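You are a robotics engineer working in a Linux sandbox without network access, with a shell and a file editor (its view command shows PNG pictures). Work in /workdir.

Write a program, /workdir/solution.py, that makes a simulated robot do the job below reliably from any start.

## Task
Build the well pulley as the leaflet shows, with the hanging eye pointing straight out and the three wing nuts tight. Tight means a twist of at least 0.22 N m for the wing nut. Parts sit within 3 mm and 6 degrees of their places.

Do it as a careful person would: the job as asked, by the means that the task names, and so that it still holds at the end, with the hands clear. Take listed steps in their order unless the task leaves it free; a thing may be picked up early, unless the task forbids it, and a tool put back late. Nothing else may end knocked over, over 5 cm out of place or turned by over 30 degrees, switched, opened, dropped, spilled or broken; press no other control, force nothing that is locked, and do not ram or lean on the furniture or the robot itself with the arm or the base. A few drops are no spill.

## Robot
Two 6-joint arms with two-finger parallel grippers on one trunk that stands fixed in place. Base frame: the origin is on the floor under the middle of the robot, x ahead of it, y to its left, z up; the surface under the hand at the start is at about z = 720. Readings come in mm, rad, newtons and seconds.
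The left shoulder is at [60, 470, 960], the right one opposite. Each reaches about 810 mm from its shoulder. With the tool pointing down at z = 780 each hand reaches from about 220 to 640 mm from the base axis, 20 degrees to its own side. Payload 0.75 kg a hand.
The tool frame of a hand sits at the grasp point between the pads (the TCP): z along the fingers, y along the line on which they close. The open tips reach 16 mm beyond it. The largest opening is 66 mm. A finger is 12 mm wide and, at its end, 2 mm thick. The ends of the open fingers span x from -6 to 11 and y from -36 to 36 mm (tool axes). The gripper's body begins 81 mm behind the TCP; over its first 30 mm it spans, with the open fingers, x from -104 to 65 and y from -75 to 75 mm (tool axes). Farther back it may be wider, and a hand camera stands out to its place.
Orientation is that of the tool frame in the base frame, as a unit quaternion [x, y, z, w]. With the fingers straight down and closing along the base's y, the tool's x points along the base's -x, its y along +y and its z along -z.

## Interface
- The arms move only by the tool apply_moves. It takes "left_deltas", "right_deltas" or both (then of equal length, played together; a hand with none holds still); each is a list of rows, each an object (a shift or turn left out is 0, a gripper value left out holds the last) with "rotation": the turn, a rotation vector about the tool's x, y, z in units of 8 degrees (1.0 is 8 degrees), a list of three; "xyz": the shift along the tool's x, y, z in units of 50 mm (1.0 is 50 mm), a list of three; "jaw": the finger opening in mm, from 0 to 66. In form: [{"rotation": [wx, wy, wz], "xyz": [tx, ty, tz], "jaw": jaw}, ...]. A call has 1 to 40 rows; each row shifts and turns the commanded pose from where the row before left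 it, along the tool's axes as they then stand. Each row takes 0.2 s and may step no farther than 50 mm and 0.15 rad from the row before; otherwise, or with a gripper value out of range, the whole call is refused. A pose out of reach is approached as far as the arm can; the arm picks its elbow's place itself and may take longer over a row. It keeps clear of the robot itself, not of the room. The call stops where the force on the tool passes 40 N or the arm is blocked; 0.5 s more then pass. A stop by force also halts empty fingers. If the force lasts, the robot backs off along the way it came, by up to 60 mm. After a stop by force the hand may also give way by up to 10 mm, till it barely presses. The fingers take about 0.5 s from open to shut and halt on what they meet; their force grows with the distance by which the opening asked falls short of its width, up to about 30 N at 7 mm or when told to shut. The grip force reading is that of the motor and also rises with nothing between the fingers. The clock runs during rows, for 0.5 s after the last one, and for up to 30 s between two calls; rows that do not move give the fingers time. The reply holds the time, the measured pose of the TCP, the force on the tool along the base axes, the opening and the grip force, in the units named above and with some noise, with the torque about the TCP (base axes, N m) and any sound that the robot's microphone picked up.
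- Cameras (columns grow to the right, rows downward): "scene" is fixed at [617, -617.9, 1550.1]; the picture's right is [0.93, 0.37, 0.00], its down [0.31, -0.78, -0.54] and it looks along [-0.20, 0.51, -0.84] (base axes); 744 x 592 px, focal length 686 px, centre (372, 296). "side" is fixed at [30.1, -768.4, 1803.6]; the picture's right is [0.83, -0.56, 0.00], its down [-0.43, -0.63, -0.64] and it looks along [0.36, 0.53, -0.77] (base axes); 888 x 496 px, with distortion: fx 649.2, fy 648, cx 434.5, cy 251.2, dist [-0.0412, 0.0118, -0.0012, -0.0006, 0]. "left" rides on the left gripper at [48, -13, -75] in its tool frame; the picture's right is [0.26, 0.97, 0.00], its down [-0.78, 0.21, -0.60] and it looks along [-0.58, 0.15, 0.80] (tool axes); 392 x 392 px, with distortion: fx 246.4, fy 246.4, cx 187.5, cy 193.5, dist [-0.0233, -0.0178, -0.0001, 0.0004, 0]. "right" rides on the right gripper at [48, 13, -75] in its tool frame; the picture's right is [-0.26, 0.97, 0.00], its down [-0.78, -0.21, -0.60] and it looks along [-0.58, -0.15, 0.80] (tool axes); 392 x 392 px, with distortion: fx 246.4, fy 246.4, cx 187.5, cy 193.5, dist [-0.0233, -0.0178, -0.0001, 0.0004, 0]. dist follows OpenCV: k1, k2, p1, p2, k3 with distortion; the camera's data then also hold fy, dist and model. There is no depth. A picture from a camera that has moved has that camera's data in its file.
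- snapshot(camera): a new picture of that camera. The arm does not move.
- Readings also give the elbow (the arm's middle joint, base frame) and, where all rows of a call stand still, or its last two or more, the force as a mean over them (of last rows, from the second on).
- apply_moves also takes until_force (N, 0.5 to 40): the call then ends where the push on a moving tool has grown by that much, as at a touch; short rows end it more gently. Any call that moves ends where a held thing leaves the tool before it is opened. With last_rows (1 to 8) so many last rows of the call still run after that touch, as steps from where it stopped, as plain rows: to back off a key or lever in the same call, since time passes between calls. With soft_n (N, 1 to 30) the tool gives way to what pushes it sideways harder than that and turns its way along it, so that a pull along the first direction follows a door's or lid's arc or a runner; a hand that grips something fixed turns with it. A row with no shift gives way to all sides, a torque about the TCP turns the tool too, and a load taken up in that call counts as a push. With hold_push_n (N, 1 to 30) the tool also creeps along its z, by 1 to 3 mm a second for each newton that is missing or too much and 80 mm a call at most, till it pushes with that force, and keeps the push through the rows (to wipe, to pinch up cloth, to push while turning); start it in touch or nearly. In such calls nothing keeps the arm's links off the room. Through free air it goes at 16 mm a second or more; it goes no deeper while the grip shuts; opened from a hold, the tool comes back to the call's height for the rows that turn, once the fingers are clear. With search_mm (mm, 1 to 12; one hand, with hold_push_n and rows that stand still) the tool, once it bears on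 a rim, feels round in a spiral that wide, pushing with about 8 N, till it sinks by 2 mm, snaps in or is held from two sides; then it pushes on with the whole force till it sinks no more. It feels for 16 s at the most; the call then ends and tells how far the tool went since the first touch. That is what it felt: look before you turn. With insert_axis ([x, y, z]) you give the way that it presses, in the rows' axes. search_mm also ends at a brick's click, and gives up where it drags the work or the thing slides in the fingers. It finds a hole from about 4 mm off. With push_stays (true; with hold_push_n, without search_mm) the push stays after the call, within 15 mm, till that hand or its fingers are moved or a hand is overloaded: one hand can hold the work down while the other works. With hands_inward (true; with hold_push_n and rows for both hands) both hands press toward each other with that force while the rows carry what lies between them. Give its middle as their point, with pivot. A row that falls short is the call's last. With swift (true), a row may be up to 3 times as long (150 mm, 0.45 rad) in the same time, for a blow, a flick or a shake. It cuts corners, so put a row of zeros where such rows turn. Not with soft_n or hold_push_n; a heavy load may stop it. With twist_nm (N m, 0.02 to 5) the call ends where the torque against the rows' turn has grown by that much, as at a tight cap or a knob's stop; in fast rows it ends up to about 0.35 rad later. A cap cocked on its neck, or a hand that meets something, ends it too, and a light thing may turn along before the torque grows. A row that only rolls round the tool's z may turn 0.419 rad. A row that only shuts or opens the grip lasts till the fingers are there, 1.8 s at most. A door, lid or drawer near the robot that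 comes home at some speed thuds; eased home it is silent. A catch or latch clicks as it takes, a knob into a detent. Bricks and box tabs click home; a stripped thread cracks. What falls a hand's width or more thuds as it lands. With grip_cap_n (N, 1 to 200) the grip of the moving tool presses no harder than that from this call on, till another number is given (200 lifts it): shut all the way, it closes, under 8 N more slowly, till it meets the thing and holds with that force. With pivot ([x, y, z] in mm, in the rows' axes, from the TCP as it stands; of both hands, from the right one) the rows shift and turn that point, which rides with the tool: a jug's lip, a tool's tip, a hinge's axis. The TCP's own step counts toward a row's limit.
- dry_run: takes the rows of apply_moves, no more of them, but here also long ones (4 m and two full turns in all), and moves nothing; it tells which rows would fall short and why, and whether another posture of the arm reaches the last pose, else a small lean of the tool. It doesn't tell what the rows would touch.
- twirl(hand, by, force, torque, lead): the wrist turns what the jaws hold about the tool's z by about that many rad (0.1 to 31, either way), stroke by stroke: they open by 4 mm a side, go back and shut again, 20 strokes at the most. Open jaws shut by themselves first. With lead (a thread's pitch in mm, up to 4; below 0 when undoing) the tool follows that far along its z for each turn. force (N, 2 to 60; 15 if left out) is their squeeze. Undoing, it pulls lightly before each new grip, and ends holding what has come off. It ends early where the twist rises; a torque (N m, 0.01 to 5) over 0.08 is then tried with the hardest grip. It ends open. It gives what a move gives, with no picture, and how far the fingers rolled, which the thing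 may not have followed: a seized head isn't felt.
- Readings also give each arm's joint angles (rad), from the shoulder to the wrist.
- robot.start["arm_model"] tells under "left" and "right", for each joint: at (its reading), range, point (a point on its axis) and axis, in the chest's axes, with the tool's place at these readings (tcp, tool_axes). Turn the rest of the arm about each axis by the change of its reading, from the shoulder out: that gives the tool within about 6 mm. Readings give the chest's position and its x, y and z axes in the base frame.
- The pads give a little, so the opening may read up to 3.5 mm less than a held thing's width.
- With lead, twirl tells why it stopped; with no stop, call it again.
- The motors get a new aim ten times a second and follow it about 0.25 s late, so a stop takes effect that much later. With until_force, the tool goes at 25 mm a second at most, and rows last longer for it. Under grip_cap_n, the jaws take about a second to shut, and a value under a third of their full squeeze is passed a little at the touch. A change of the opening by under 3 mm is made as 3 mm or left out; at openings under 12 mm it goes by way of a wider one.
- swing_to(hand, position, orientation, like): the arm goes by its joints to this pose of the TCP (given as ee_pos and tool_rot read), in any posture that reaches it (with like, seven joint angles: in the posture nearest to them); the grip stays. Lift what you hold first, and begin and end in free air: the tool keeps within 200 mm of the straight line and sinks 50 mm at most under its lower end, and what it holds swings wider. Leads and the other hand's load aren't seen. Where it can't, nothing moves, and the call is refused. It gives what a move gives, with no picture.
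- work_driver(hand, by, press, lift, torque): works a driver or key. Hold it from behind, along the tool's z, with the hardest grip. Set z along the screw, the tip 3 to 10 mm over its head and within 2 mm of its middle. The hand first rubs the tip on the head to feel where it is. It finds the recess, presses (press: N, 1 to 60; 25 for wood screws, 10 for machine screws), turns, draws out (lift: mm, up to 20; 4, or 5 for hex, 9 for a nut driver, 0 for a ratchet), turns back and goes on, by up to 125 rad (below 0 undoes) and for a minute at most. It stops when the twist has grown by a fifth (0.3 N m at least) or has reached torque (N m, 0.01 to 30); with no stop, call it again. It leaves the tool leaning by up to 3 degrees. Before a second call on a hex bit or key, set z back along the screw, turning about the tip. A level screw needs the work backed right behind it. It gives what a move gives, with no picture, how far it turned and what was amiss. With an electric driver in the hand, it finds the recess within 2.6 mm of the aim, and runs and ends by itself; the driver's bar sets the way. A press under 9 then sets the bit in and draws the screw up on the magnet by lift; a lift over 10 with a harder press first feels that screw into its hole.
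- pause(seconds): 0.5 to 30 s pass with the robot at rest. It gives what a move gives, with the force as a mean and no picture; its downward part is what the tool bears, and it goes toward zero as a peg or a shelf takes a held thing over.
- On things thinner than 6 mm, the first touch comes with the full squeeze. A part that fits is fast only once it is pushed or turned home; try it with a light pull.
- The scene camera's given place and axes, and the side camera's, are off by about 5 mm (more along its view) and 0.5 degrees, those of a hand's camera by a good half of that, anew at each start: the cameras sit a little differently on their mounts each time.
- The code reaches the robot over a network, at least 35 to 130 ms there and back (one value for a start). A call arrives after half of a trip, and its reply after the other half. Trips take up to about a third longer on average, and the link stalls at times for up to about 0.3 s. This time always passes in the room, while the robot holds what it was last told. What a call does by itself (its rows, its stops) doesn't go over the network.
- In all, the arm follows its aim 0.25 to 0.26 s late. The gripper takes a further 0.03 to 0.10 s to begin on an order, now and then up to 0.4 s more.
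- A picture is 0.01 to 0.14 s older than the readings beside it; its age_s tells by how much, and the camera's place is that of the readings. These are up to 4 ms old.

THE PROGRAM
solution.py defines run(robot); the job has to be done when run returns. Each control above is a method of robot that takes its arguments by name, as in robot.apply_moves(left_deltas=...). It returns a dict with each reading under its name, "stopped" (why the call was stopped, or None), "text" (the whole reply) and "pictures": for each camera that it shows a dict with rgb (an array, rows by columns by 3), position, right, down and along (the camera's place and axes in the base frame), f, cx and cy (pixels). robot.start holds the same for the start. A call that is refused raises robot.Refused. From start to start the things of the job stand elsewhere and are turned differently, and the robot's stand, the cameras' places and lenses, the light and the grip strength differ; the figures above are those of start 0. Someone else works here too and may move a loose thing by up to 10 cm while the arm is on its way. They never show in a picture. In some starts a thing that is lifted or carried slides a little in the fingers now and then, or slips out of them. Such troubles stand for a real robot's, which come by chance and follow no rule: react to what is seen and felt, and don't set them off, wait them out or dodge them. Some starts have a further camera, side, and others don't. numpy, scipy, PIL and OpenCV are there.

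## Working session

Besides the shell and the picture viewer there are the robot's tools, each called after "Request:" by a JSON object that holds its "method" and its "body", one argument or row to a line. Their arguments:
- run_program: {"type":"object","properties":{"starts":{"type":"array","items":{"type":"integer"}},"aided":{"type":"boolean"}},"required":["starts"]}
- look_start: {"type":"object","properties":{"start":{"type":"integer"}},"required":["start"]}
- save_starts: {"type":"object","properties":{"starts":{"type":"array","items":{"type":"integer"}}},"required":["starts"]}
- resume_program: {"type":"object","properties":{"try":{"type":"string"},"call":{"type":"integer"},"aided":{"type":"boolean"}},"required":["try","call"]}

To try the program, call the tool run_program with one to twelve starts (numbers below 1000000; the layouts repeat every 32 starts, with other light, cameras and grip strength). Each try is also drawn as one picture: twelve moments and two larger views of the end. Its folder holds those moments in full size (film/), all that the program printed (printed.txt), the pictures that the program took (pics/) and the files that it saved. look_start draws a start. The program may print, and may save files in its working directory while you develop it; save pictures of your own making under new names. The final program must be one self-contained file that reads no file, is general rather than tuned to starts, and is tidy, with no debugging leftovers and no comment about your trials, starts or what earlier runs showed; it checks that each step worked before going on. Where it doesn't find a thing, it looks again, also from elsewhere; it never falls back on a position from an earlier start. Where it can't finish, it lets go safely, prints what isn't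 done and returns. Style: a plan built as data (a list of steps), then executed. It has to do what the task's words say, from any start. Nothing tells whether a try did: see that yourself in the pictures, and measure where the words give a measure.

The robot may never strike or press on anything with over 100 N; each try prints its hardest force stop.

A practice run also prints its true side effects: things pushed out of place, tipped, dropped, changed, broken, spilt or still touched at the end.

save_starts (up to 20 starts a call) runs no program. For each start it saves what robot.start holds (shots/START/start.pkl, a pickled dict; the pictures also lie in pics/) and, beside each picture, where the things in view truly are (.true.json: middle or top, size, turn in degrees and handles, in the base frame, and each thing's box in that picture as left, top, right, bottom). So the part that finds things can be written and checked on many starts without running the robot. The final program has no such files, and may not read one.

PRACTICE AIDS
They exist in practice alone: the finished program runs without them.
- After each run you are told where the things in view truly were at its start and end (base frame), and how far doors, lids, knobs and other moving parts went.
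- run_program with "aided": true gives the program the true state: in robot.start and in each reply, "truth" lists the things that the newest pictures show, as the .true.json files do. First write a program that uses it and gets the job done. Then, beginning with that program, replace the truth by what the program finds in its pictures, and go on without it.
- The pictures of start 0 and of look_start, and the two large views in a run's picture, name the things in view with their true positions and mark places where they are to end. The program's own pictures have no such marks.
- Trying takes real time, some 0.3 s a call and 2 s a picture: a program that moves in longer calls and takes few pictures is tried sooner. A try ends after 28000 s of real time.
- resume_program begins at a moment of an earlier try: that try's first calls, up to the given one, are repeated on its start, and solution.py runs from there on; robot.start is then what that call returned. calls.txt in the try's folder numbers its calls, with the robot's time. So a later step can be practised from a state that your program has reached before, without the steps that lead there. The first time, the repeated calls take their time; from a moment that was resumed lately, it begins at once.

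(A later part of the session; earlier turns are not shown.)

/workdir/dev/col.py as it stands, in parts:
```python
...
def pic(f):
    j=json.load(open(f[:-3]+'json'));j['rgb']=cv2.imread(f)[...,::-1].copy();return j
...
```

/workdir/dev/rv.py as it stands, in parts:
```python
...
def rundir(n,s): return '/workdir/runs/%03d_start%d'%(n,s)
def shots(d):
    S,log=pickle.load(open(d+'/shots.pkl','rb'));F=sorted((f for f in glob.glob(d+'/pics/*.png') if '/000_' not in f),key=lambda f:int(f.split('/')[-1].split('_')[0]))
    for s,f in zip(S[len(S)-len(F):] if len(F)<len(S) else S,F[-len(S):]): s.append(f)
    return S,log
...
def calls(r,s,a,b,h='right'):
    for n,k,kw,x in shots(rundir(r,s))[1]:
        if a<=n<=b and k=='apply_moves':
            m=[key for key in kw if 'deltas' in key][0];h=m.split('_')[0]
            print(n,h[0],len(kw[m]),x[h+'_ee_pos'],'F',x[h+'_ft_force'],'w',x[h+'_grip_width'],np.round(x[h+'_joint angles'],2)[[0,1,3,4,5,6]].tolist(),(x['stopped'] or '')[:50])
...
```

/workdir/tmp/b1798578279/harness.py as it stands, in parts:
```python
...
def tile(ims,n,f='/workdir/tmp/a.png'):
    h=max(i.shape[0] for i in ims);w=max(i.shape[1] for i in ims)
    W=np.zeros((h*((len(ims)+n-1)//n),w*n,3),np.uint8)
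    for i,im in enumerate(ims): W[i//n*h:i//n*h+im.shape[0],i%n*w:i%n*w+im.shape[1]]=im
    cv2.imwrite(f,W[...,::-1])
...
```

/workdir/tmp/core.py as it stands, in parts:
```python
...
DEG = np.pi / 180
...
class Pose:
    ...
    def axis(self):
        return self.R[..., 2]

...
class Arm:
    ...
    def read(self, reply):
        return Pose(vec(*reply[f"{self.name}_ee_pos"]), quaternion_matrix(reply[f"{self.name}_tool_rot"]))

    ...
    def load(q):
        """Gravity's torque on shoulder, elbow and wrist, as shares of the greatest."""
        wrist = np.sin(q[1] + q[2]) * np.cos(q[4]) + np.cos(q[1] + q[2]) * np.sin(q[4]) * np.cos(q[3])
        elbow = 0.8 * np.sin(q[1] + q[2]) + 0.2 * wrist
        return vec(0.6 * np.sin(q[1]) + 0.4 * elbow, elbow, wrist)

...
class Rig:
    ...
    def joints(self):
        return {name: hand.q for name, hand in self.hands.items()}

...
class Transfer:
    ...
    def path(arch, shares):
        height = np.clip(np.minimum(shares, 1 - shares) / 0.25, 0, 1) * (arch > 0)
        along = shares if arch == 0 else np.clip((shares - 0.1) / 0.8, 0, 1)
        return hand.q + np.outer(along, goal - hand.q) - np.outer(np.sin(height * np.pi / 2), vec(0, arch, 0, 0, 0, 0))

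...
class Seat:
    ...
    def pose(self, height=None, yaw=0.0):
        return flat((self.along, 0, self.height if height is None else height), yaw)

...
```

```bash
cd /workdir/dev; python3 - <<'E'
from col import *
d=rundir(32,324)
F=sorted((f for f in glob.glob(d+'/pics/*.png') if '/000_' not in f),key=lambda f:int(f.split('/')[-1].split('_')[0]))
C=open(d+'/calls.txt').read().splitlines();print(C[:3]);
tm={int(l.split()[0].strip(':.')):l for l in C if l.split()[0].strip(':.').isdigit()}
for i,f in enumerate(F):
    n=int(f.split('/')[-1].split('_')[0]);j=json.load(open(f[:-3]+'json'))
    if i>75: print(i,n,f.split('_')[-1][0],np.round(j['position']).astype(int).tolist(),tm[n].split()[-2:],end=' | ')
E
```

```text
['1 4.0 s apply_moves', '2 9.8 s apply_moves', '3 9.8 s snapshot']
76 421 l [436, 19, 819] ['s', 'apply_moves'] | 77 436 l [438, 14, 870] ['s', 'apply_moves'] | 78 441 r [453, -319, 866] ['s', 'apply_moves'] | 79 443 r [516, -200, 852] ['s', 'apply_moves'] | 80 445 r [454, -270, 850] ['s', 'apply_moves'] | 81 447 r [454, -270, 827] ['s', 'snapshot'] | 82 452 r [452, -270, 816] ['s', 'snapshot'] | 83 455 r [452, -271, 860] ['s', 'apply_moves'] | 84 458 r [454, -75, 882] ['s', 'apply_moves'] | 85 460 r [452, -76, 865] ['s', 'apply_moves'] | 86 470 r [452, -75, 851] ['s', 'apply_moves'] | 87 473 r [451, -76, 880] ['s', 'snapshot'] | 88 475 r [535, -233, 890] ['s', 'snapshot'] | 89 477 r [595, -350, 862] ['s', 'apply_moves'] | 90 479 r [523, -219, 844] ['s', 'apply_moves'] | 91 482 r [522, -222, 826] ['s', 'apply_moves'] | 92 490 r [522, -222, 810] ['s', 'apply_moves'] | 93 493 r [522, -222, 854] ['s', 'snapshot'] | 94 495 r [442, -13, 883] ['s', 'apply_moves'] | 95 497 r [442, -14, 868] ['s', 'apply_moves'] | 96 516 r [444, -11, 859] ['s', 'apply_moves'] |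 97 519 r [443, -11, 860] ['s', 'apply_moves'] | 98 535 r [442, -13, 859] ['s', 'snapshot'] | 99 537 r [443, -13, 863] ['s', 'apply_moves'] | 100 551 r [441, -14, 858] ['s', 'apply_moves'] | 101 553 r [442, -15, 864] ['s', 'apply_moves'] | 102 565 r [439, -13, 856] ['s', 'snapshot'] | 103 567 r [438, -15, 858] ['s', 'snapshot'] | 104 580 r [437, -16, 847] ['s', 'apply_moves'] | 105 607 r [435, -15, 876] ['s', 'apply_moves'] | 106 609 r [565, -247, 907] ['s', 'apply_moves'] | 107 611 r [541, -424, 878] ['s', 'apply_moves'] | 108 613 r [567, -349, 874] ['s', 'apply_moves'] | 109 615 r [568, -348, 859] ['s', 'apply_moves'] | 110 622 r [568, -349, 840] ['s', 'apply_moves'] | 111 625 r [566, -349, 878] ['s', 'apply_moves'] | 112 627 r [490, -162, 921] ['s', 'apply_moves'] | 113 629 r [488, -162, 903] ['s', 'apply_moves'] | 114 644 r [486, -162, 888] ['s', 'apply_moves'] | 115 661 r [491, -170, 919] ['s', 'apply_moves'] | 116 664 l [444, 365, 937] ['s', 'apply_moves'] | 117 666 l [479, 193, 910] ['s', 'apply_moves'] | 118 669 l [439, 312, 800] ['s', 'apply_moves'] | 119 671 l [437, 317, 771] ['s', 'apply_moves'] | 120 676 l [438, 317, 765] ['s', 'apply_moves'] | 121 679 l [437, 318, 808] ['s', 'apply_moves'] | 122 682 l [496, 54, 826] ['s', 'apply_moves'] | 123 684 l [496, 53, 806] ['s', 'apply_moves'] | 124 696 l [498, 49, 803] ['s', 'apply_moves'] | 125 698 l [498, 49, 805] ['s', 'apply_moves'] | 126 717 l [499, 48, 802] ['s', 'apply_moves'] | 127 719 l [498, 48, 802] ['s', 'apply_moves'] | 128 734 l [500, 48, 800] ['s', 'apply_moves'] | 129 736 l [501, 47, 804] ['s', 'apply_moves'] | 130 754 l [500, 49, 799] ['s', 'apply_moves'] | 131 756 l [500, 50, 799] ['s', 'apply_moves'] | 132 774 l [500, 49, 797] ['s', 'apply_moves'] | 133 776 l [500, 49, 798] ['s', 'apply_moves'] | 134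 790 l [502, 47, 796] ['s', 'apply_moves'] | 135 792 l [502, 48, 799] ['s', 'apply_moves'] | 136 809 l [500, 50, 793] ['s', 'apply_moves'] | 137 811 l [500, 50, 799] ['s', 'snapshot'] | 138 830 l [499, 49, 792] ['s', 'snapshot'] | 139 832 l [498, 49, 794] ['s', 'snapshot'] | 140 844 l [500, 48, 790] ['s', 'apply_moves'] | 141 846 l [500, 48, 795] ['s', 'apply_moves'] | 142 862 l [497, 49, 789] ['s', 'apply_moves'] | 143 864 l [496, 49, 789] ['s', 'apply_moves'] | 144 881 l [500, 46, 788] ['s', 'apply_moves'] | 145 883 l [500, 45, 791] ['s', 'apply_moves'] | 146 903 l [500, 50, 786] ['s', 'apply_moves'] | 147 905 l [499, 50, 788] ['s', 'apply_moves'] | 148 919 l [497, 47, 786] ['s', 'apply_moves'] | 149 943 l [428, 61, 920] ['s', 'apply_moves'] | 150 946 r [460, -178, 905] ['s', 'snapshot'] | 151 949 l [444, 364, 936] ['s', 'apply_moves'] | 152 951 l [478, 193, 910] ['s', 'apply_moves'] | 153 953 l [531, 305, 851] ['s', 'apply_moves'] | 154 955 l [533, 307, 832] ['s', 'apply_moves'] | 155 962 l [533, 306, 819] ['s', 'apply_moves'] | 156 967 l [425, 66, 912] ['s', 'apply_moves'] | 157 971 r [460, -173, 904] ['s', 'snapshot'] | 158 974 l [426, 354, 928] ['s', 'apply_moves'] | 159 976 l [462, 185, 901] ['s', 'apply_moves'] | 160 978 l [485, 261, 855] ['s', 'apply_moves'] | 161 980 l [486, 261, 832] ['s', 'apply_moves'] | 162 987 l [486, 261, 821] ['s', 'apply_moves'] | 163 992 l [423, 63, 911] ['s', 'apply_moves'] | 164 996 r [461, -177, 903] ['s', 'snapshot'] | 165 999 l [415, 374, 927] ['s', 'snapshot'] | 166 1001 l [451, 205, 902] ['s', 'snapshot'] | 167 1003 l [439, 430, 852] ['s', 'snapshot'] | 168 1005 l [440, 433, 833] ['s', 'snapshot'] | 169 1013 l [441, 433, 822] ['s', 'apply_moves'] | 170 1018 l [425, 65, 912] ['s', 'apply_moves'] | 171 1021 r [459, -173, 903] ['s',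 'snapshot'] | 172 1025 l [426, 366, 928] ['s', 'apply_moves'] | 173 1027 l [460, 196, 902] ['s', 'snapshot'] | 174 1029 l [507, 448, 857] ['s', 'snapshot'] | 175 1031 l [508, 452, 841] ['s', 'snapshot'] | 176 1044 l [508, 452, 824] ['s', 'apply_moves'] | Traceback (most recent call last):
  File "<stdin>", line 8, in <module>
KeyError: 1049
```

```bash
cd /workdir/dev; python3 - <<'E'
from col import *
d=rundir(32,324)
F=sorted((f for f in glob.glob(d+'/pics/*.png') if '/000_' not in f),key=lambda f:int(f.split('/')[-1].split('_')[0]))
tile([pic(F[i])['rgb'] for i in (118,120,121,122,123,124,126,128,130,134,138,142,146,148,149,152)],4,'/workdir/tmp/b.png')
for i in range(118,149):
    j=pic(F[i]);print(i,j['position'],np.round(j['along'],3).tolist(),np.round(j['right'],3).tolist())
E
```

```text
118 [439.0, 311.5, 799.6] [0.992, 0.08, -0.092] [-0.096, 0.976, -0.193]
119 [436.8, 316.9, 770.6] [0.992, 0.079, -0.096] [-0.095, 0.98, -0.177]
120 [438.1, 316.7, 764.9] [0.992, 0.085, -0.096] [-0.101, 0.98, -0.174]
121 [437.0, 317.5, 808.0] [0.99, 0.093, -0.102] [-0.109, 0.98, -0.164]
122 [496.5, 53.8, 826.1] [0.042, -0.99, -0.131] [0.986, 0.063, -0.156]
123 [495.9, 53.1, 806.3] [0.064, -0.988, -0.143] [0.984, 0.086, -0.156]
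124 [498.1, 49.1, 803.2] [0.071, -0.99, -0.12] [0.987, 0.087, -0.133]
125 [497.8, 49.2, 804.6] [0.076, -0.989, -0.13] [0.986, 0.094, -0.141]
126 [498.6, 47.9, 801.7] [0.071, -0.992, -0.107] [0.985, 0.086, -0.148]
127 [497.8, 48.2, 802.5] [0.07, -0.991, -0.114] [0.983, 0.088, -0.159]
128 [500.4, 48.0, 800.5] [0.065, -0.993, -0.096] [0.981, 0.081, -0.175]
129 [500.6, 47.3, 803.6] [0.065, -0.992, -0.106] [0.98, 0.084, -0.181]
130 [499.9, 49.3, 798.6] [0.064, -0.995, -0.076] [0.982, 0.076, -0.17]
131 [499.9, 49.5, 799.2] [0.068, -0.994, -0.081] [0.981, 0.082, -0.174]
132 [499.6, 48.6, 796.7] [0.06, -0.996, -0.059] [0.983, 0.069, -0.17]
133 [499.5, 49.2, 798.2] [0.061, -0.996, -0.065] [0.982, 0.071, -0.175]
134 [502.2, 47.4, 795.5] [0.062, -0.997, -0.043] [0.983, 0.068, -0.171]
135 [502.1, 47.9, 799.2] [0.064, -0.997, -0.048] [0.982, 0.072, -0.176]
136 [500.2, 50.0, 793.4] [0.063, -0.998, -0.02] [0.982, 0.066, -0.175]
137 [500.3, 49.6, 799.3] [0.062, -0.998, -0.024] [0.982, 0.065, -0.177]
138 [498.8, 48.9, 792.5] [0.063, -0.998, -0.012] [0.981, 0.064, -0.181]
139 [497.7, 49.0, 794.1] [0.069, -0.997, -0.022] [0.979, 0.072, -0.192]
140 [500.3, 47.9, 789.7] [0.064, -0.998, 0.016] [0.982, 0.06, -0.181]
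141 [500.1, 47.9, 794.6] [0.066, -0.998, 0.011] [0.981, 0.063, -0.185]
142 [496.9, 49.1, 788.7] [0.066, -0.998, 0.028] [0.981, 0.06, -0.185]
143 [495.9, 49.1, 789.2] [0.067, -0.998, 0.022] [0.98, 0.062, -0.191]
144 [500.0, 46.5, 787.5] [0.071, -0.997, 0.038] [0.981, 0.063, -0.184]
145 [500.1, 45.1, 791.0] [0.077, -0.996, 0.035] [0.978, 0.069, -0.199]
146 [499.7, 49.6, 786.5] [0.062, -0.997, 0.051] [0.983, 0.052, -0.178]
147 [499.2, 49.6, 788.2] [0.064, -0.997, 0.042] [0.981, 0.056, -0.185]
148 [497.1, 47.4, 785.6] [0.057, -0.996, 0.061] [0.983, 0.046, -0.18]
```

View /workdir/tmp/b.png

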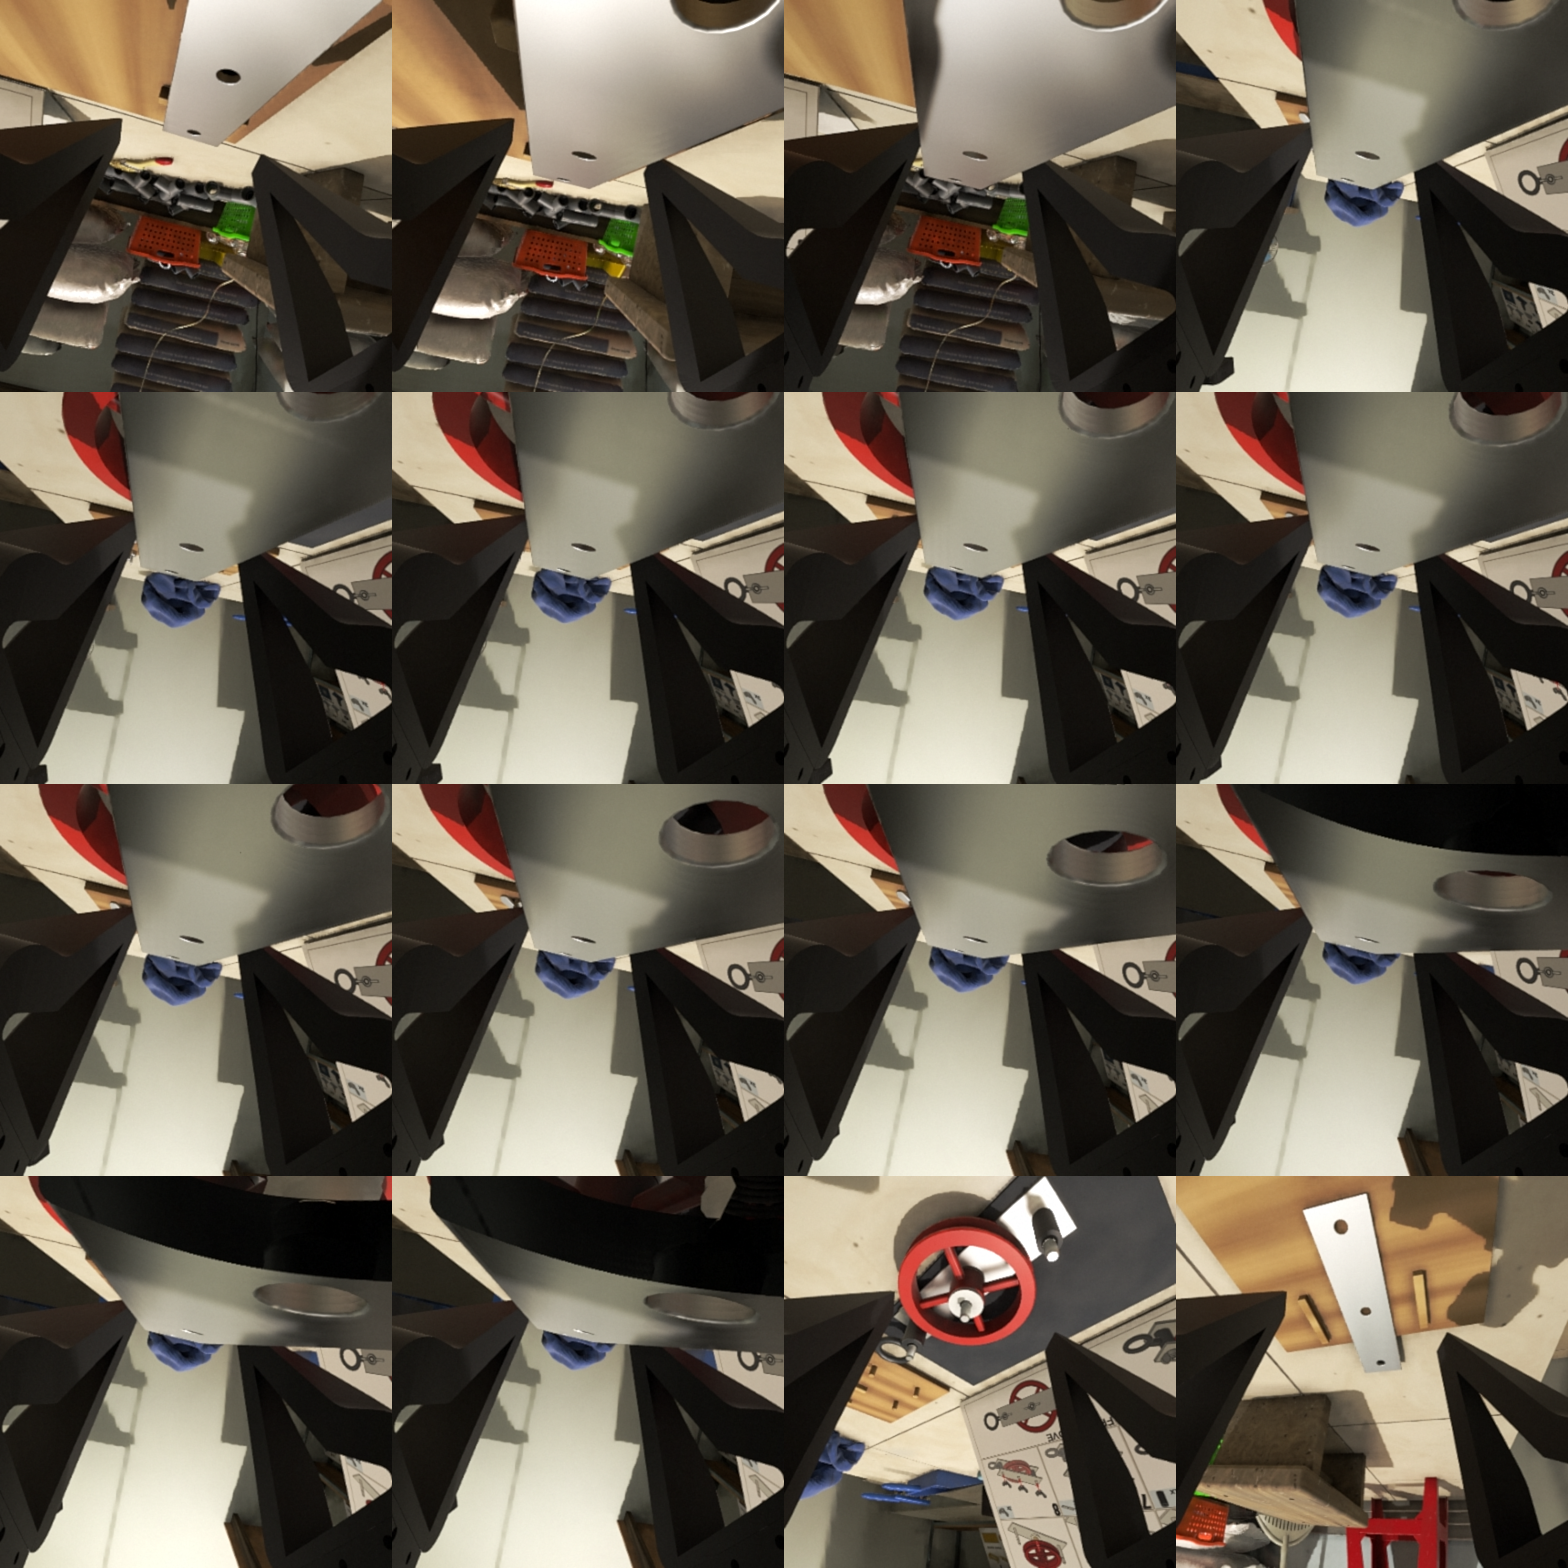

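```bash
cd /workdir/dev; python3 - <<'E'
from col import *
import re
for d in sorted(glob.glob('/workdir/runs/0[23]*')):
    if not os.path.exists(d+'/log.txt') or int(d.split('/')[-1][:3])<23: continue
    L=open(d+'/log.txt').read().splitlines()
    a=[i for i,l in enumerate(L) if 'Done: put the eye' in l];b=[i for i,l in enumerate(L) if 'Done: put the drilled' in l]
    if not a: continue
    seg=L[a[0]:b[0] if b else None]
    plans=[l.split('s ',1)[1] for l in seg if ' plan ' in l]
    S,_=shots(d);low=[l for l in seg if 'lowered left' in l and ' y' in l]
    n=int(low[0].split('|')[1].split(']')[0]) if low else 0
    s=S[n-1];base=s[1][4][1]
    print(d[-12:],int(d.split('start')[-1])%32,base.p[:2].round(),'%.0f'%(base.yaw/DEG),plans[:3],'lowers',len(low),'cam z %.0f along z %.2f'%(s[0].pose.p[2]-780,s[0].pose.axis[2]),'q5 %.1f'%s[0].joints[s[0].name][5],[l.split('TROUBLE')[1][:45] for l in seg if 'TROUBLE' in l][:2])
E
cat ../tmp/q53_?.txt | wc -l
```

```text
/023_start35 3 [419. -46.] -91 ['left cost 0.64 w44 tilt 18 rise 0.0'] lowers 2 cam z 107 along z -0.94 q5 -2.3 []
/023_start38 6 [443. -92.] -91 ['left cost 1.61 w44 tilt 36 rise 0.0'] lowers 2 cam z 104 along z -0.99 q5 -2.1 []
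/023_start52 20 [411. -33.] -90 ['left cost 0.52 w44 tilt 12 rise 0.0'] lowers 2 cam z 106 along z -0.90 q5 -2.5 []
024_start101 5 [463. -40.] -87 ['left cost 0.95 w44 tilt 24 rise 0.0'] lowers 5 cam z 109 along z -0.97 q5 -2.3 []
024_start103 7 [ 484. -125.] -88 ['None', 'None', 'None'] lowers 0 cam z 132 along z -0.62 q5 -1.8 ['  no grip takes the drilled strap to its stud', '  no grip takes the drilled strap to its stud']
024_start105 9 [456.  36.] -91 ['left cost 0.13 w44 tilt 6 rise 0.0'] lowers 2 cam z 92 along z -0.74 q5 0.9 []
024_start106 10 [407. -60.] -92 ['left cost 0.73 w44 tilt 18 rise 0.0'] lowers 2 cam z 107 along z -0.94 q5 -2.4 []
024_start121 25 [508.  32.] -92 ['left cost 0.73 w44 tilt 18 rise 0.0'] lowers 2 cam z 109 along z -0.94 q5 -2.1 []
024_start124 28 [444. -31.] -83 ['left cost 0.69 w44 tilt 18 rise 0.0'] lowers 2 cam z 108 along z -0.94 q5 -2.5 []
/024_start96 0 [506. -33.] -91 ['left cost 3.08 w44 tilt 42 rise 0.0'] lowers 2 cam z 99 along z -0.98 q5 -1.9 []
/024_start97 1 [404. -67.] -87 ['left cost 0.74 w44 tilt 18 rise 0.0'] lowers 13 cam z 115 along z -0.94 q5 -2.5 []
025_start106 10 [406. -59.] -91 ['left cost 0.72 w44 tilt 18 rise 0.0'] lowers 3 cam z 106 along z -0.94 q5 -2.4 ['  the drilled strap has slipped out of the fi']
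025_start121 25 [507.  31.] -91 ['left cost 0.72 w44 tilt 18 rise 0.0'] lowers 5 cam z 108 along z -0.94 q5 -2.2 []
025_start124 28 [441. -30.] -85 ['left cost 0.65 w44 tilt 18 rise 0.0'] lowers 3 cam z 106 along z -0.94 q5 -2.5 []
/025_start96 0 [500. -38.] -89 ['left cost 2.90 w44 tilt 42 rise 0.0'] lowers 2 cam z 103 along z -0.98 q5 -1.9 []
026_start103 7 [476. -43.] -91 ['left cost 2.86 w44 tilt 42 rise 0.0'] lowers 2 cam z 106 along z -0.98 q5 -1.8 []
026_start106 10 [406. -71.] -91 ['left cost 0.82 w44 tilt 24 rise 0.0'] lowers 2 cam z 110 along z -0.97 q5 -2.3 []
026_start121 25 [512.  35.] -96 ['left cost 0.83 w44 tilt 18 rise 0.0'] lowers 8 cam z 108 along z -0.94 q5 -2.1 []
026_start140 12 [459.  30.] -90 ['left cost 0.29 w44 tilt 6 rise 0.0'] lowers 4 cam z 92 along z -0.74 q5 0.7 []
026_start142 14 [448. -91.] -93 ['left cost 1.68 w44 tilt 36 rise 0.0'] lowers 8 cam z 108 along z -0.99 q5 -2.1 []
026_start151 23 [509. -44.] -90 ['None', 'None', 'left cost 12.82 w44 tilt 48 rise 0.0'] lowers 2 cam z 101 along z -0.97 q5 -1.7 []
/026_start96 0 [502. -40.] -91 ['left cost 3.05 w44 tilt 42 rise 0.0'] lowers 6 cam z 98 along z -0.98 q5 -1.9 []
027_start133 5 [458. -34.] -90 ['left cost 0.88 w44 tilt 24 rise 0.0'] lowers 2 cam z 108 along z -0.97 q5 -2.2 []
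027_start138 10 [406. -89.] -90 ['left cost 1.07 w44 tilt 24 rise 0.0'] lowers 2 cam z 105 along z -0.97 q5 -2.4 []
027_start153 25 [514. -27.] -89 ['left cost 1.71 w44 tilt 36 rise 0.0'] lowers 6 cam z 111 along z -0.99 q5 -2.0 []
028_start168 8 [465. -36.] -94 ['left cost 1.02 w44 tilt 24 rise 0.0'] lowers 2 cam z 111 along z -0.97 q5 -2.2 []
028_start171 11 [393. -86.] -89 ['left cost 0.88 w44 tilt 24 rise 0.0'] lowers 3 cam z 99 along z -0.97 q5 -2.4 []
028_start173 13 [445. -38.] -89 ['left cost 0.83 w44 tilt 18 rise 0.0'] lowers 13 cam z 104 along z -0.94 q5 -2.4 []
028_start175 15 [405.  50.] -93 ['left cost 0.04 w44 tilt 6 rise 0.0'] lowers 6 cam z 106 along z -0.86 q5 0.7 []
028_start176 16 [409. -93.] -91 ['left cost 1.19 w44 tilt 24 rise 0.0'] lowers 2 cam z 104 along z -0.97 q5 -2.3 []
028_start178 18 [469. -36.] -87 ['left cost 0.96 w44 tilt 24 rise 0.0'] lowers 2 cam z 107 along z -0.97 q5 -2.2 []
028_start179 19 [377. -65.] -88 ['left cost 0.59 w44 tilt 18 rise 0.0'] lowers 2 cam z 104 along z -0.94 q5 -2.5 []
028_start182 22 [449. -43.] -89 ['left cost 0.87 w44 tilt 24 rise 0.0'] lowers 2 cam z 105 along z -0.97 q5 -2.3 []
030_start184 24 [460. -38.] -92 ['left cost 0.98 w44 tilt 24 rise 0.0'] lowers 2 cam z 110 along z -0.97 q5 -2.2 []
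030_start187 27 [459. -42.] -90 ['left cost 0.99 w44 tilt 24 rise 0.0'] lowers 8 cam z 106 along z -0.97 q5 -2.3 []
031_start186 26 [399. -27.] -91 ['left cost 0.41 w44 tilt 12 rise 0.0'] lowers 2 cam z 102 along z -0.91 q5 -2.4 []
031_start189 29 [403. -93.] -90 ['left cost 1.08 w44 tilt 24 rise 0.0'] lowers 2 cam z 107 along z -0.97 q5 -2.4 []
031_start190 30 [ 407. -100.] -90 ['left cost 1.24 w44 tilt 30 rise 0.0'] lowers 2 cam z 107 along z -0.98 q5 -2.3 []
031_start191 31 [392. -66.] -86 ['left cost 0.65 w44 tilt 18 rise 0.0'] lowers 8 cam z 103 along z -0.94 q5 -2.5 []
031_start193 1 [401. -84.] -87 ['left cost 0.89 w44 tilt 24 rise 0.0', 'left cost 0.92 w44 tilt 24 rise 0.0'] lowers 15 cam z 106 along z -0.97 q5 -2.4 ['  the drilled strap does not go on to its stu']
031_start194 2 [509. -37.] -90 ['left cost 2.56 w44 tilt 42 rise 0.0'] lowers 2 cam z 109 along z -0.98 q5 -1.9 []
031_start198 6 [384. -76.] -92 ['left cost 0.72 w44 tilt 18 rise 0.0'] lowers 2 cam z 100 along z -0.94 q5 -2.4 []
031_start201 9 [459.  33.] -93 ['left cost 0.22 w44 tilt 6 rise 0.0'] lowers 2 cam z 87 along z -0.74 q5 0.9 []
15
```

```bash
cd /workdir/dev; python3 - <<'E'
from col import *
def allf(d): return sorted((f for f in glob.glob(d+'/pics/*.png') if '/000_' not in f),key=lambda f:int(f.split('/')[-1].split('_')[0]))
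d=rundir(32,340);F=allf(d)
for i,f in enumerate(F):
    if i>225: j=json.load(open(f[:-3]+'json'));print(i,f.split('/')[-1].split('_')[0],f.split('_')[-1][0],*np.round(j['position']).astype(int),end=' | ')
print(open(d+'/printed.txt').read()[-900:]);print(set(l.split(' s ')[1] for l in open(d+'/calls.txt')))
d=rundir(32,341);F=allf(d);tile([pic(f)['rgb'] for f in F[-6:]],3,'/workdir/tmp/b.png')
E
cat ../tmp/q53_?.txt | cut -c1-190
```

```text
226 1187 l 292 79 853 | 227 1189 l 333 104 863 | 228 1201 l 281 149 866 | 229 1203 l 399 194 841 | 230 1205 l 296 79 850 | 231 1207 l 292 81 828 | 232 1221 l 292 80 806 | 233 1224 l 293 79 851 | 234 1227 l 390 295 875 | 235 1240 l 318 320 876 | 236 1242 l 412 401 850 | 237 1245 l 404 203 785 | 238 1247 l 399 205 764 | 239 1259 l 400 203 750 | 240 1262 l 400 203 796 | 241 1265 l 365 49 903 | 242 1267 l 361 51 887 | 243 1277 l 362 45 882 | 244 1279 l 363 43 886 | 245 1291 l 360 47 880 | 246 1293 l 361 45 886 | 247 1305 l 360 45 879 | 248 1307 l 360 44 884 | 249 1320 l 356 46 874 | 250 1322 l 356 44 882 | 251 1332 l 340 40 873 | 252 1334 l 341 43 872 | 253 1343 l 261 -69 847 | 254 1356 l 415 112 912 | 255 1358 l 370 106 913 | 256 1360 l 292 1 863 | 257 1364 r 302 -153 841 | 258 1367 r 255 -40 850 | 259 1369 r 256 -38 831 | 260 1383 r 258 -39 811 | 261 1386 r 258 -38 857 | 262 1388 r 487 -303 871 | 263 1400 r 438 -309 872 | 264 1402 r 502 -189 856 | 265 1405 r 541 -381 787 | 266 1407 r 539 -382 770 | 267 1426 r 537 -381 756 | 268 1429 r 535 -382 800 | 269 1431 r 527 -302 879 | 270 1445 r 449 -330 881 | 271 1447 r 469 -193 858 | 272 1449 r 482 -220 845 | 273 1451 r 481 -222 826 | 274 1458 r 481 -222 812 | 275 1461 r 482 -223 856 | 276 1463 r 362 0 886 | 277 1465 r 364 2 869 | 278 1471 r 366 2 862 | 279 1473 r 366 4 868 | 280 1482 r 366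 2 860 | 281 1484 r 366 2 863 | 282 1495 r 361 -6 846 | 283 1497 r 362 -8 854 | 284 1508 r 358 -12 834 | 285 1510 r 358 -12 838 | 286 1527 r 356 -10 832 | 287 1529 r 357 -9 839 | 288 1544 r 355 -2 832 | 289 1546 r 354 -3 835 | 290 1563 r 346 5 821 | 291 1565 r 344 5 826 | 292 1578 r 342 -14 779 | 293 1581 r 341 -15 805 | 294 1584 l 371 72 912 | 295 1586 l 376 74 900 | 296 1595 l 376 75 876 | 297 1599 l 411 4 873 | 298 1604 l 412 4 875 | 299 1609 l 414 2 874 | 300 1616 l 419 4 874 | 301 1621 l 420 4 872 | 302 1626 l 421 4 872 | 303 1631 l 423 3 872 | 304 1638 l 426 4 870 | 305 1643 l 426 3 869 | 306 1648 l 428 4 870 | 307 1653 l 431 4 870 | 308 1658 l 431 4 867 | 309 1663 l 408 89 872 | 310 1668 r 330 -162 897 | 311 1670 r 487 -173 877 | 312 1673 r 436 -146 916 | 313 1675 r 305 -70 898 | 314 1678 l 455 82 894 | 315 1680 l 460 86 884 | 316 1693 l 460 87 854 | 317 1698 r 430 -113 894 | 318 1700 r 440 -116 883 | 319 1713 r 440 -117 862 | 320 1761 r 347 -80 905 | 321 1762 r 347 -80 905 | 322 1765 r 440 -74 905 | 323 1767 r 438 -74 886 | 324 1776 r 439 -75 864 | 325 1788 r 438 -99 902 | 326 1789 r 438 -99 902 | 327 1794 l 399 102 919 | 328 1796 l 380 -19 893 | 329 1801 r 388 -136 896 | 330 1803 r 399 -141 883 | 331 1818 r 398 -141 853 | 332 1823 l 460 12 893 | 333 1825 l 462 11 882 | 334 1835 l 462 13 860 | 335 1863 l 407 88 901 | 336 1864 l 407 88 901 | 337 1866 l 402 78 903 | 338 1868 l 402 77 888 | 339 1878 l 401 78 863 | 340 1893 l 430 102 902 | 341 1894 l 430 102 903 | 342 1900 r 347 -86 893 | 343 1903 r 331 34 896 | 344 1906 l 464 86 894 | 345 1908 l 466 87 884 | 346 1930 l 466 86 854 | 347 1935 r 360 2 900 | 348 1937 r 366 0 884 | 349 1948 r 371 -3 865 | 350 1974 r 444 18 904 | 351 1975 r 444 18 904 | 352 1981 r 386 -136 896 | 353 1983 r 397 -140 884 | 354 1996 r 396 -141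 854 | 355 2002 l 404 -59 889 | 356 2004 l 408 -58 885 | 357 2017 l 412 -56 861 | 358 2041 l 385 -38 899 | 359 2042 l 385 -38 899 | 360 2048 r 333 -132 904 | 361 2051 l 418 94 875 | 362 2053 l 480 158 881 |  stud.
Done: put the sleeve on one end stud.
Done: put the eye on the other end stud.
Done: put the drilled strap on the studs.
Done: bring the drilled strap right down.
Done: point the eye straight out.
  no grip takes the nut to its stud
Done: run a wing nut down over the eye.
Done: run a wing nut down over the wheel.
  no grip takes the nut to its stud
  the left hand did not get there: stopped in row 2 (left hand): the force on the tool passed its limit at 40 N (the readings are from after the stop); the commanded pose is now the measured one
Done: run a wing nut down over the sleeve.
Done: see that the eye still points straight out.
The nut has taken a twist of 1.18 N m.
Done: tighten the nut over the eye.
The nut has taken a twist of 1.44 N m.
Done: tighten the nut over the sleeve.
The nut has taken a twist of 0.41 N m.
Done: tighten the nut over the wheel.
Done: check the pulley.

{'apply_moves\n', 'snapshot\n'}
348 none [0.59, 0.09] KeyError('second raster')  [[1.0, 1.0, 1.0], [1.0, 1.0, 1.0]]
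348 colour [0.62, 0.57, 0.72]  stud 0.37/0.16 dril 0.29/0.12 whee 0.36/0.05 eye 0.28/0.05 wash 0.30/0.08 bush 0.14/0.09 slee 0.23/0.06 nut 0.19/0.07 [[1.15, 0.97, 0.88], [1.07, 0.99, 0.94]]
348 full [0.62, 0.57, 0.72]  stud 0.36/0.16 dril 0.29/0.12 whee 0.36/0.08 eye 0.28/0.04 wash 0.30/0.07 bush 0.16/0.08 slee 0.23/0.05 nut 0.19/0.07 [[1.11, 0.94, 0.85], [1.07, 0.99, 0.94]]
340 none [0.61, 0.5, 0.59]  stud 0.23/0.10 dril 0.28/0.12 whee 0.38/0.00 eye 0.25/0.07 wash 0.33/0.07 bush 0.30/0.05 slee 0.22/0.05 nut 0.18/0.07 [[1.0, 1.0, 1.0], [1.0, 1.0, 1.0]]
340 colour [0.61, 0.64, 0.6]  stud 0.23/0.11 dril 0.29/0.11 whee 0.38/0.00 eye 0.26/0.07 wash 0.33/0.08 bush 0.29/0.04 slee 0.22/0.05 nut 0.17/0.06 [[1.05, 1.0, 0.95], [0.98, 1.01, 1.0]]
340 full [0.61, 0.63, 0.64]  stud 0.23/0.09 dril 0.28/0.14 whee 0.38/0.00 eye 0.27/0.07 wash 0.34/0.09 bush 0.30/0.05 slee 0.22/0.05 nut 0.17/0.07 [[0.89, 0.85, 0.81], [0.92, 0.96, 0.95]]
327 none [0.63, 0.46, 0.78]  stud 0.33/0.10 dril 0.29/0.12 whee 0.34/0.06 eye 0.26/0.04 wash 0.35/0.10 bush 0.31/0.12 slee 0.32/0.03 nut 0.18/0.08 [[1.0, 1.0, 1.0], [1.0, 1.0, 1.0]]
327 colour [0.64, 0.5, 0.8]  stud 0.33/0.11 dril 0.29/0.12 whee 0.34/0.06 eye 0.25/0.04 wash 0.36/0.06 bush 0.31/0.12 slee 0.31/0.02 nut 0.18/0.07 [[1.03, 1.0, 0.97], [1.02, 1.01, 0.97]]
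327 full [0.64, 0.5, 0.8]  stud 0.33/0.11 dril 0.29/0.12 whee 0.34/-0.07 eye 0.26/0.04 wash 0.35/0.06 bush 0.31/0.12 slee 0.31/0.02 nut 0.18/0.08 [[1.01, 0.99, 0.96], [0.96, 0.95, 0.91]]
323 none [0.61, 0.66, 0.7]  stud 0.32/0.10 dril 0.28/0.16 whee 0.39/-0.02 eye 0.31/0.06 wash 0.33/0.12 bush 0.25/0.14 slee 0.34/0.04 nut 0.20/0.06 [[1.0, 1.0, 1.0], [1.0, 1.0, 1.0]]
323 colour [0.61, 0.7, 0.71]  stud 0.33/0.10 dril 0.28/0.17 whee 0.39/0.01 eye 0.31/0.06 wash 0.33/0.12 bush 0.27/0.14 slee 0.34/0.05 nut 0.19/0.07 [[1.01, 1.0, 0.98], [1.0, 1.01, 0.99]]
341 none [0.72, 0.66, 0.71]  stud 0.34/0.06 dril 0.29/0.09 whee 0.37/-0.03 eye 0.21/0.07 wash 0.35/0.07 bush 0.19/0.10 slee 0.31/0.00 nut 0.21/0.07 [[1.0, 1.0, 1.0], [1.0, 1.0, 1.0]]
341 colour [0.72, 0.66, 0.69]  stud 0.34/0.11 dril 0.29/0.09 whee 0.37/-0.04 eye 0.22/0.07 wash 0.33/0.08 bush 0.19/0.10 slee 0.32/0.00 nut 0.21/0.07 [[1.0, 1.0, 1.0], [0.99, 1.0, 1.01]]
341 full [0.72, 0.67, 0.69]  stud 0.34/0.11 dril 0.29/0.11 whee 0.37/-0.04 eye 0.23/0.07 wash 0.34/0.07 bush 0.18/0.10 slee 0.32/0.00 nut 0.21/0.07 [[1.07, 1.06, 1.06], [0.97, 0.99, 0.99]]
337 none [0.74, 0.36, 0.74]  stud 0.39/0.17 dril 0.25/0.09 whee 0.36/0.13 eye 0.23/0.10 wash 0.30/0.09 bush 0.28/0.05 slee 0.19/0.07 nut 0.24/0.08 [[1.0, 1.0, 1.0], [1.0, 1.0, 1.0]]
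337 colour [0.76, 0.39, 0.74]  stud 0.40/0.16 dril 0.26/0.09 whee 0.36/0.13 eye 0.23/0.10 wash 0.30/0.11 bush 0.30/0.06 slee 0.18/0.06 nut 0.23/0.07 [[1.04, 0.98, 0.98], [1.06, 0.98, 0.96]]
337 full [0.76, 0.39, 0.77]  stud 0.39/0.16 dril 0.26/0.08 whee 0.36/0.13 eye 0.26/0.12 wash 0.31/0.08 bush 0.29/0.07 slee 0.21/0.05 nut 0.24/0.08 [[0.99, 0.93, 0.93], [0.93, 0.86, 0.84]]
324 none [0.62, 0.6, 0.83]  stud 0.30/0.06 dril 0.28/0.13 whee 0.35/0.02 eye 0.18/0.05 wash 0.32/0.04 bush 0.22/0.09 slee 0.17/0.00 nut 0.16/0.05 [[1.0, 1.0, 1.0], [1.0, 1.0, 1.0]]
324 colour [0.62, 0.57, 0.83]  stud 0.31/0.13 dril 0.27/0.10 whee 0.35/0.01 eye 0.21/0.05 wash 0.32/0.06 bush 0.22/0.08 slee 0.18/0.02 nut 0.17/0.05 [[0.97, 0.99, 1.04], [0.95, 0.99, 1.06]]
324 full [0.62, 0.57, 0.84]  stud 0.31/0.12 dril 0.27/0.10 whee 0.36/0.02 eye 0.21/0.05 wash 0.32/0.06 bush 0.20/0.08 slee 0.18/0.02 nut 0.17/0.05 [[0.94, 0.96, 1.01], [0.99, 1.03, 1.1]]
320 none [0.47, 0.62, 0.79]  stud 0.34/0.12 dril 0.27/0.10 whee 0.36/-0.02 eye 0.34/0.09 wash 0.30/0.09 bush 0.29/0.14 slee 0.40/0.06 nut 0.18/0.06 [[1.0, 1.0, 1.0], [1.0, 1.0, 1.0]]
```

View /workdir/tmp/b.png

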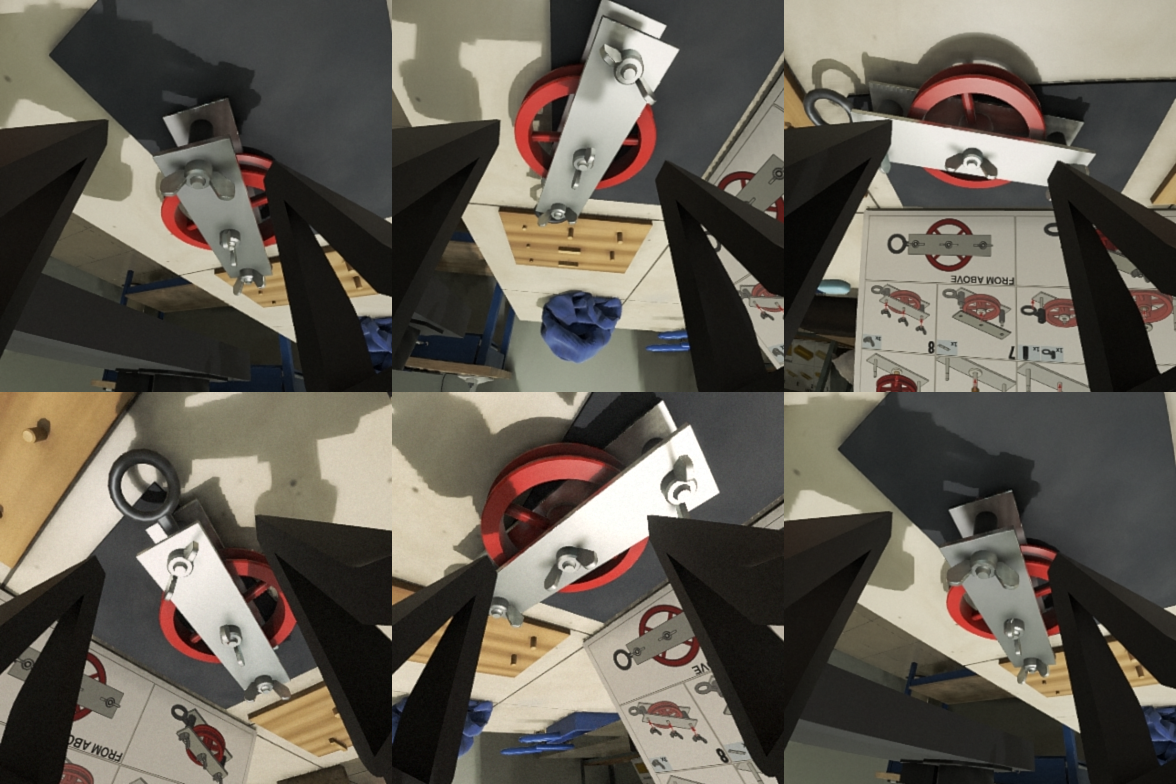

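```bash
cd /workdir/dev; cat >> col.py <<'E'
def allf(d): return sorted((f for f in glob.glob(d+'/pics/*.png') if '/000_' not in f),key=lambda f:int(f.split('/')[-1].split('_')[0]))
E
python3 - <<'E'
from col import *
d=rundir(32,340);F=allf(d)
tile([pic(F[i])['rgb'] for i in (239,240,242,243,245,247,249,250,251,252,253,254,277,280,284,288,290,291,292,293)],5,'/workdir/tmp/b.png')
E
```

```text
(no output)
```

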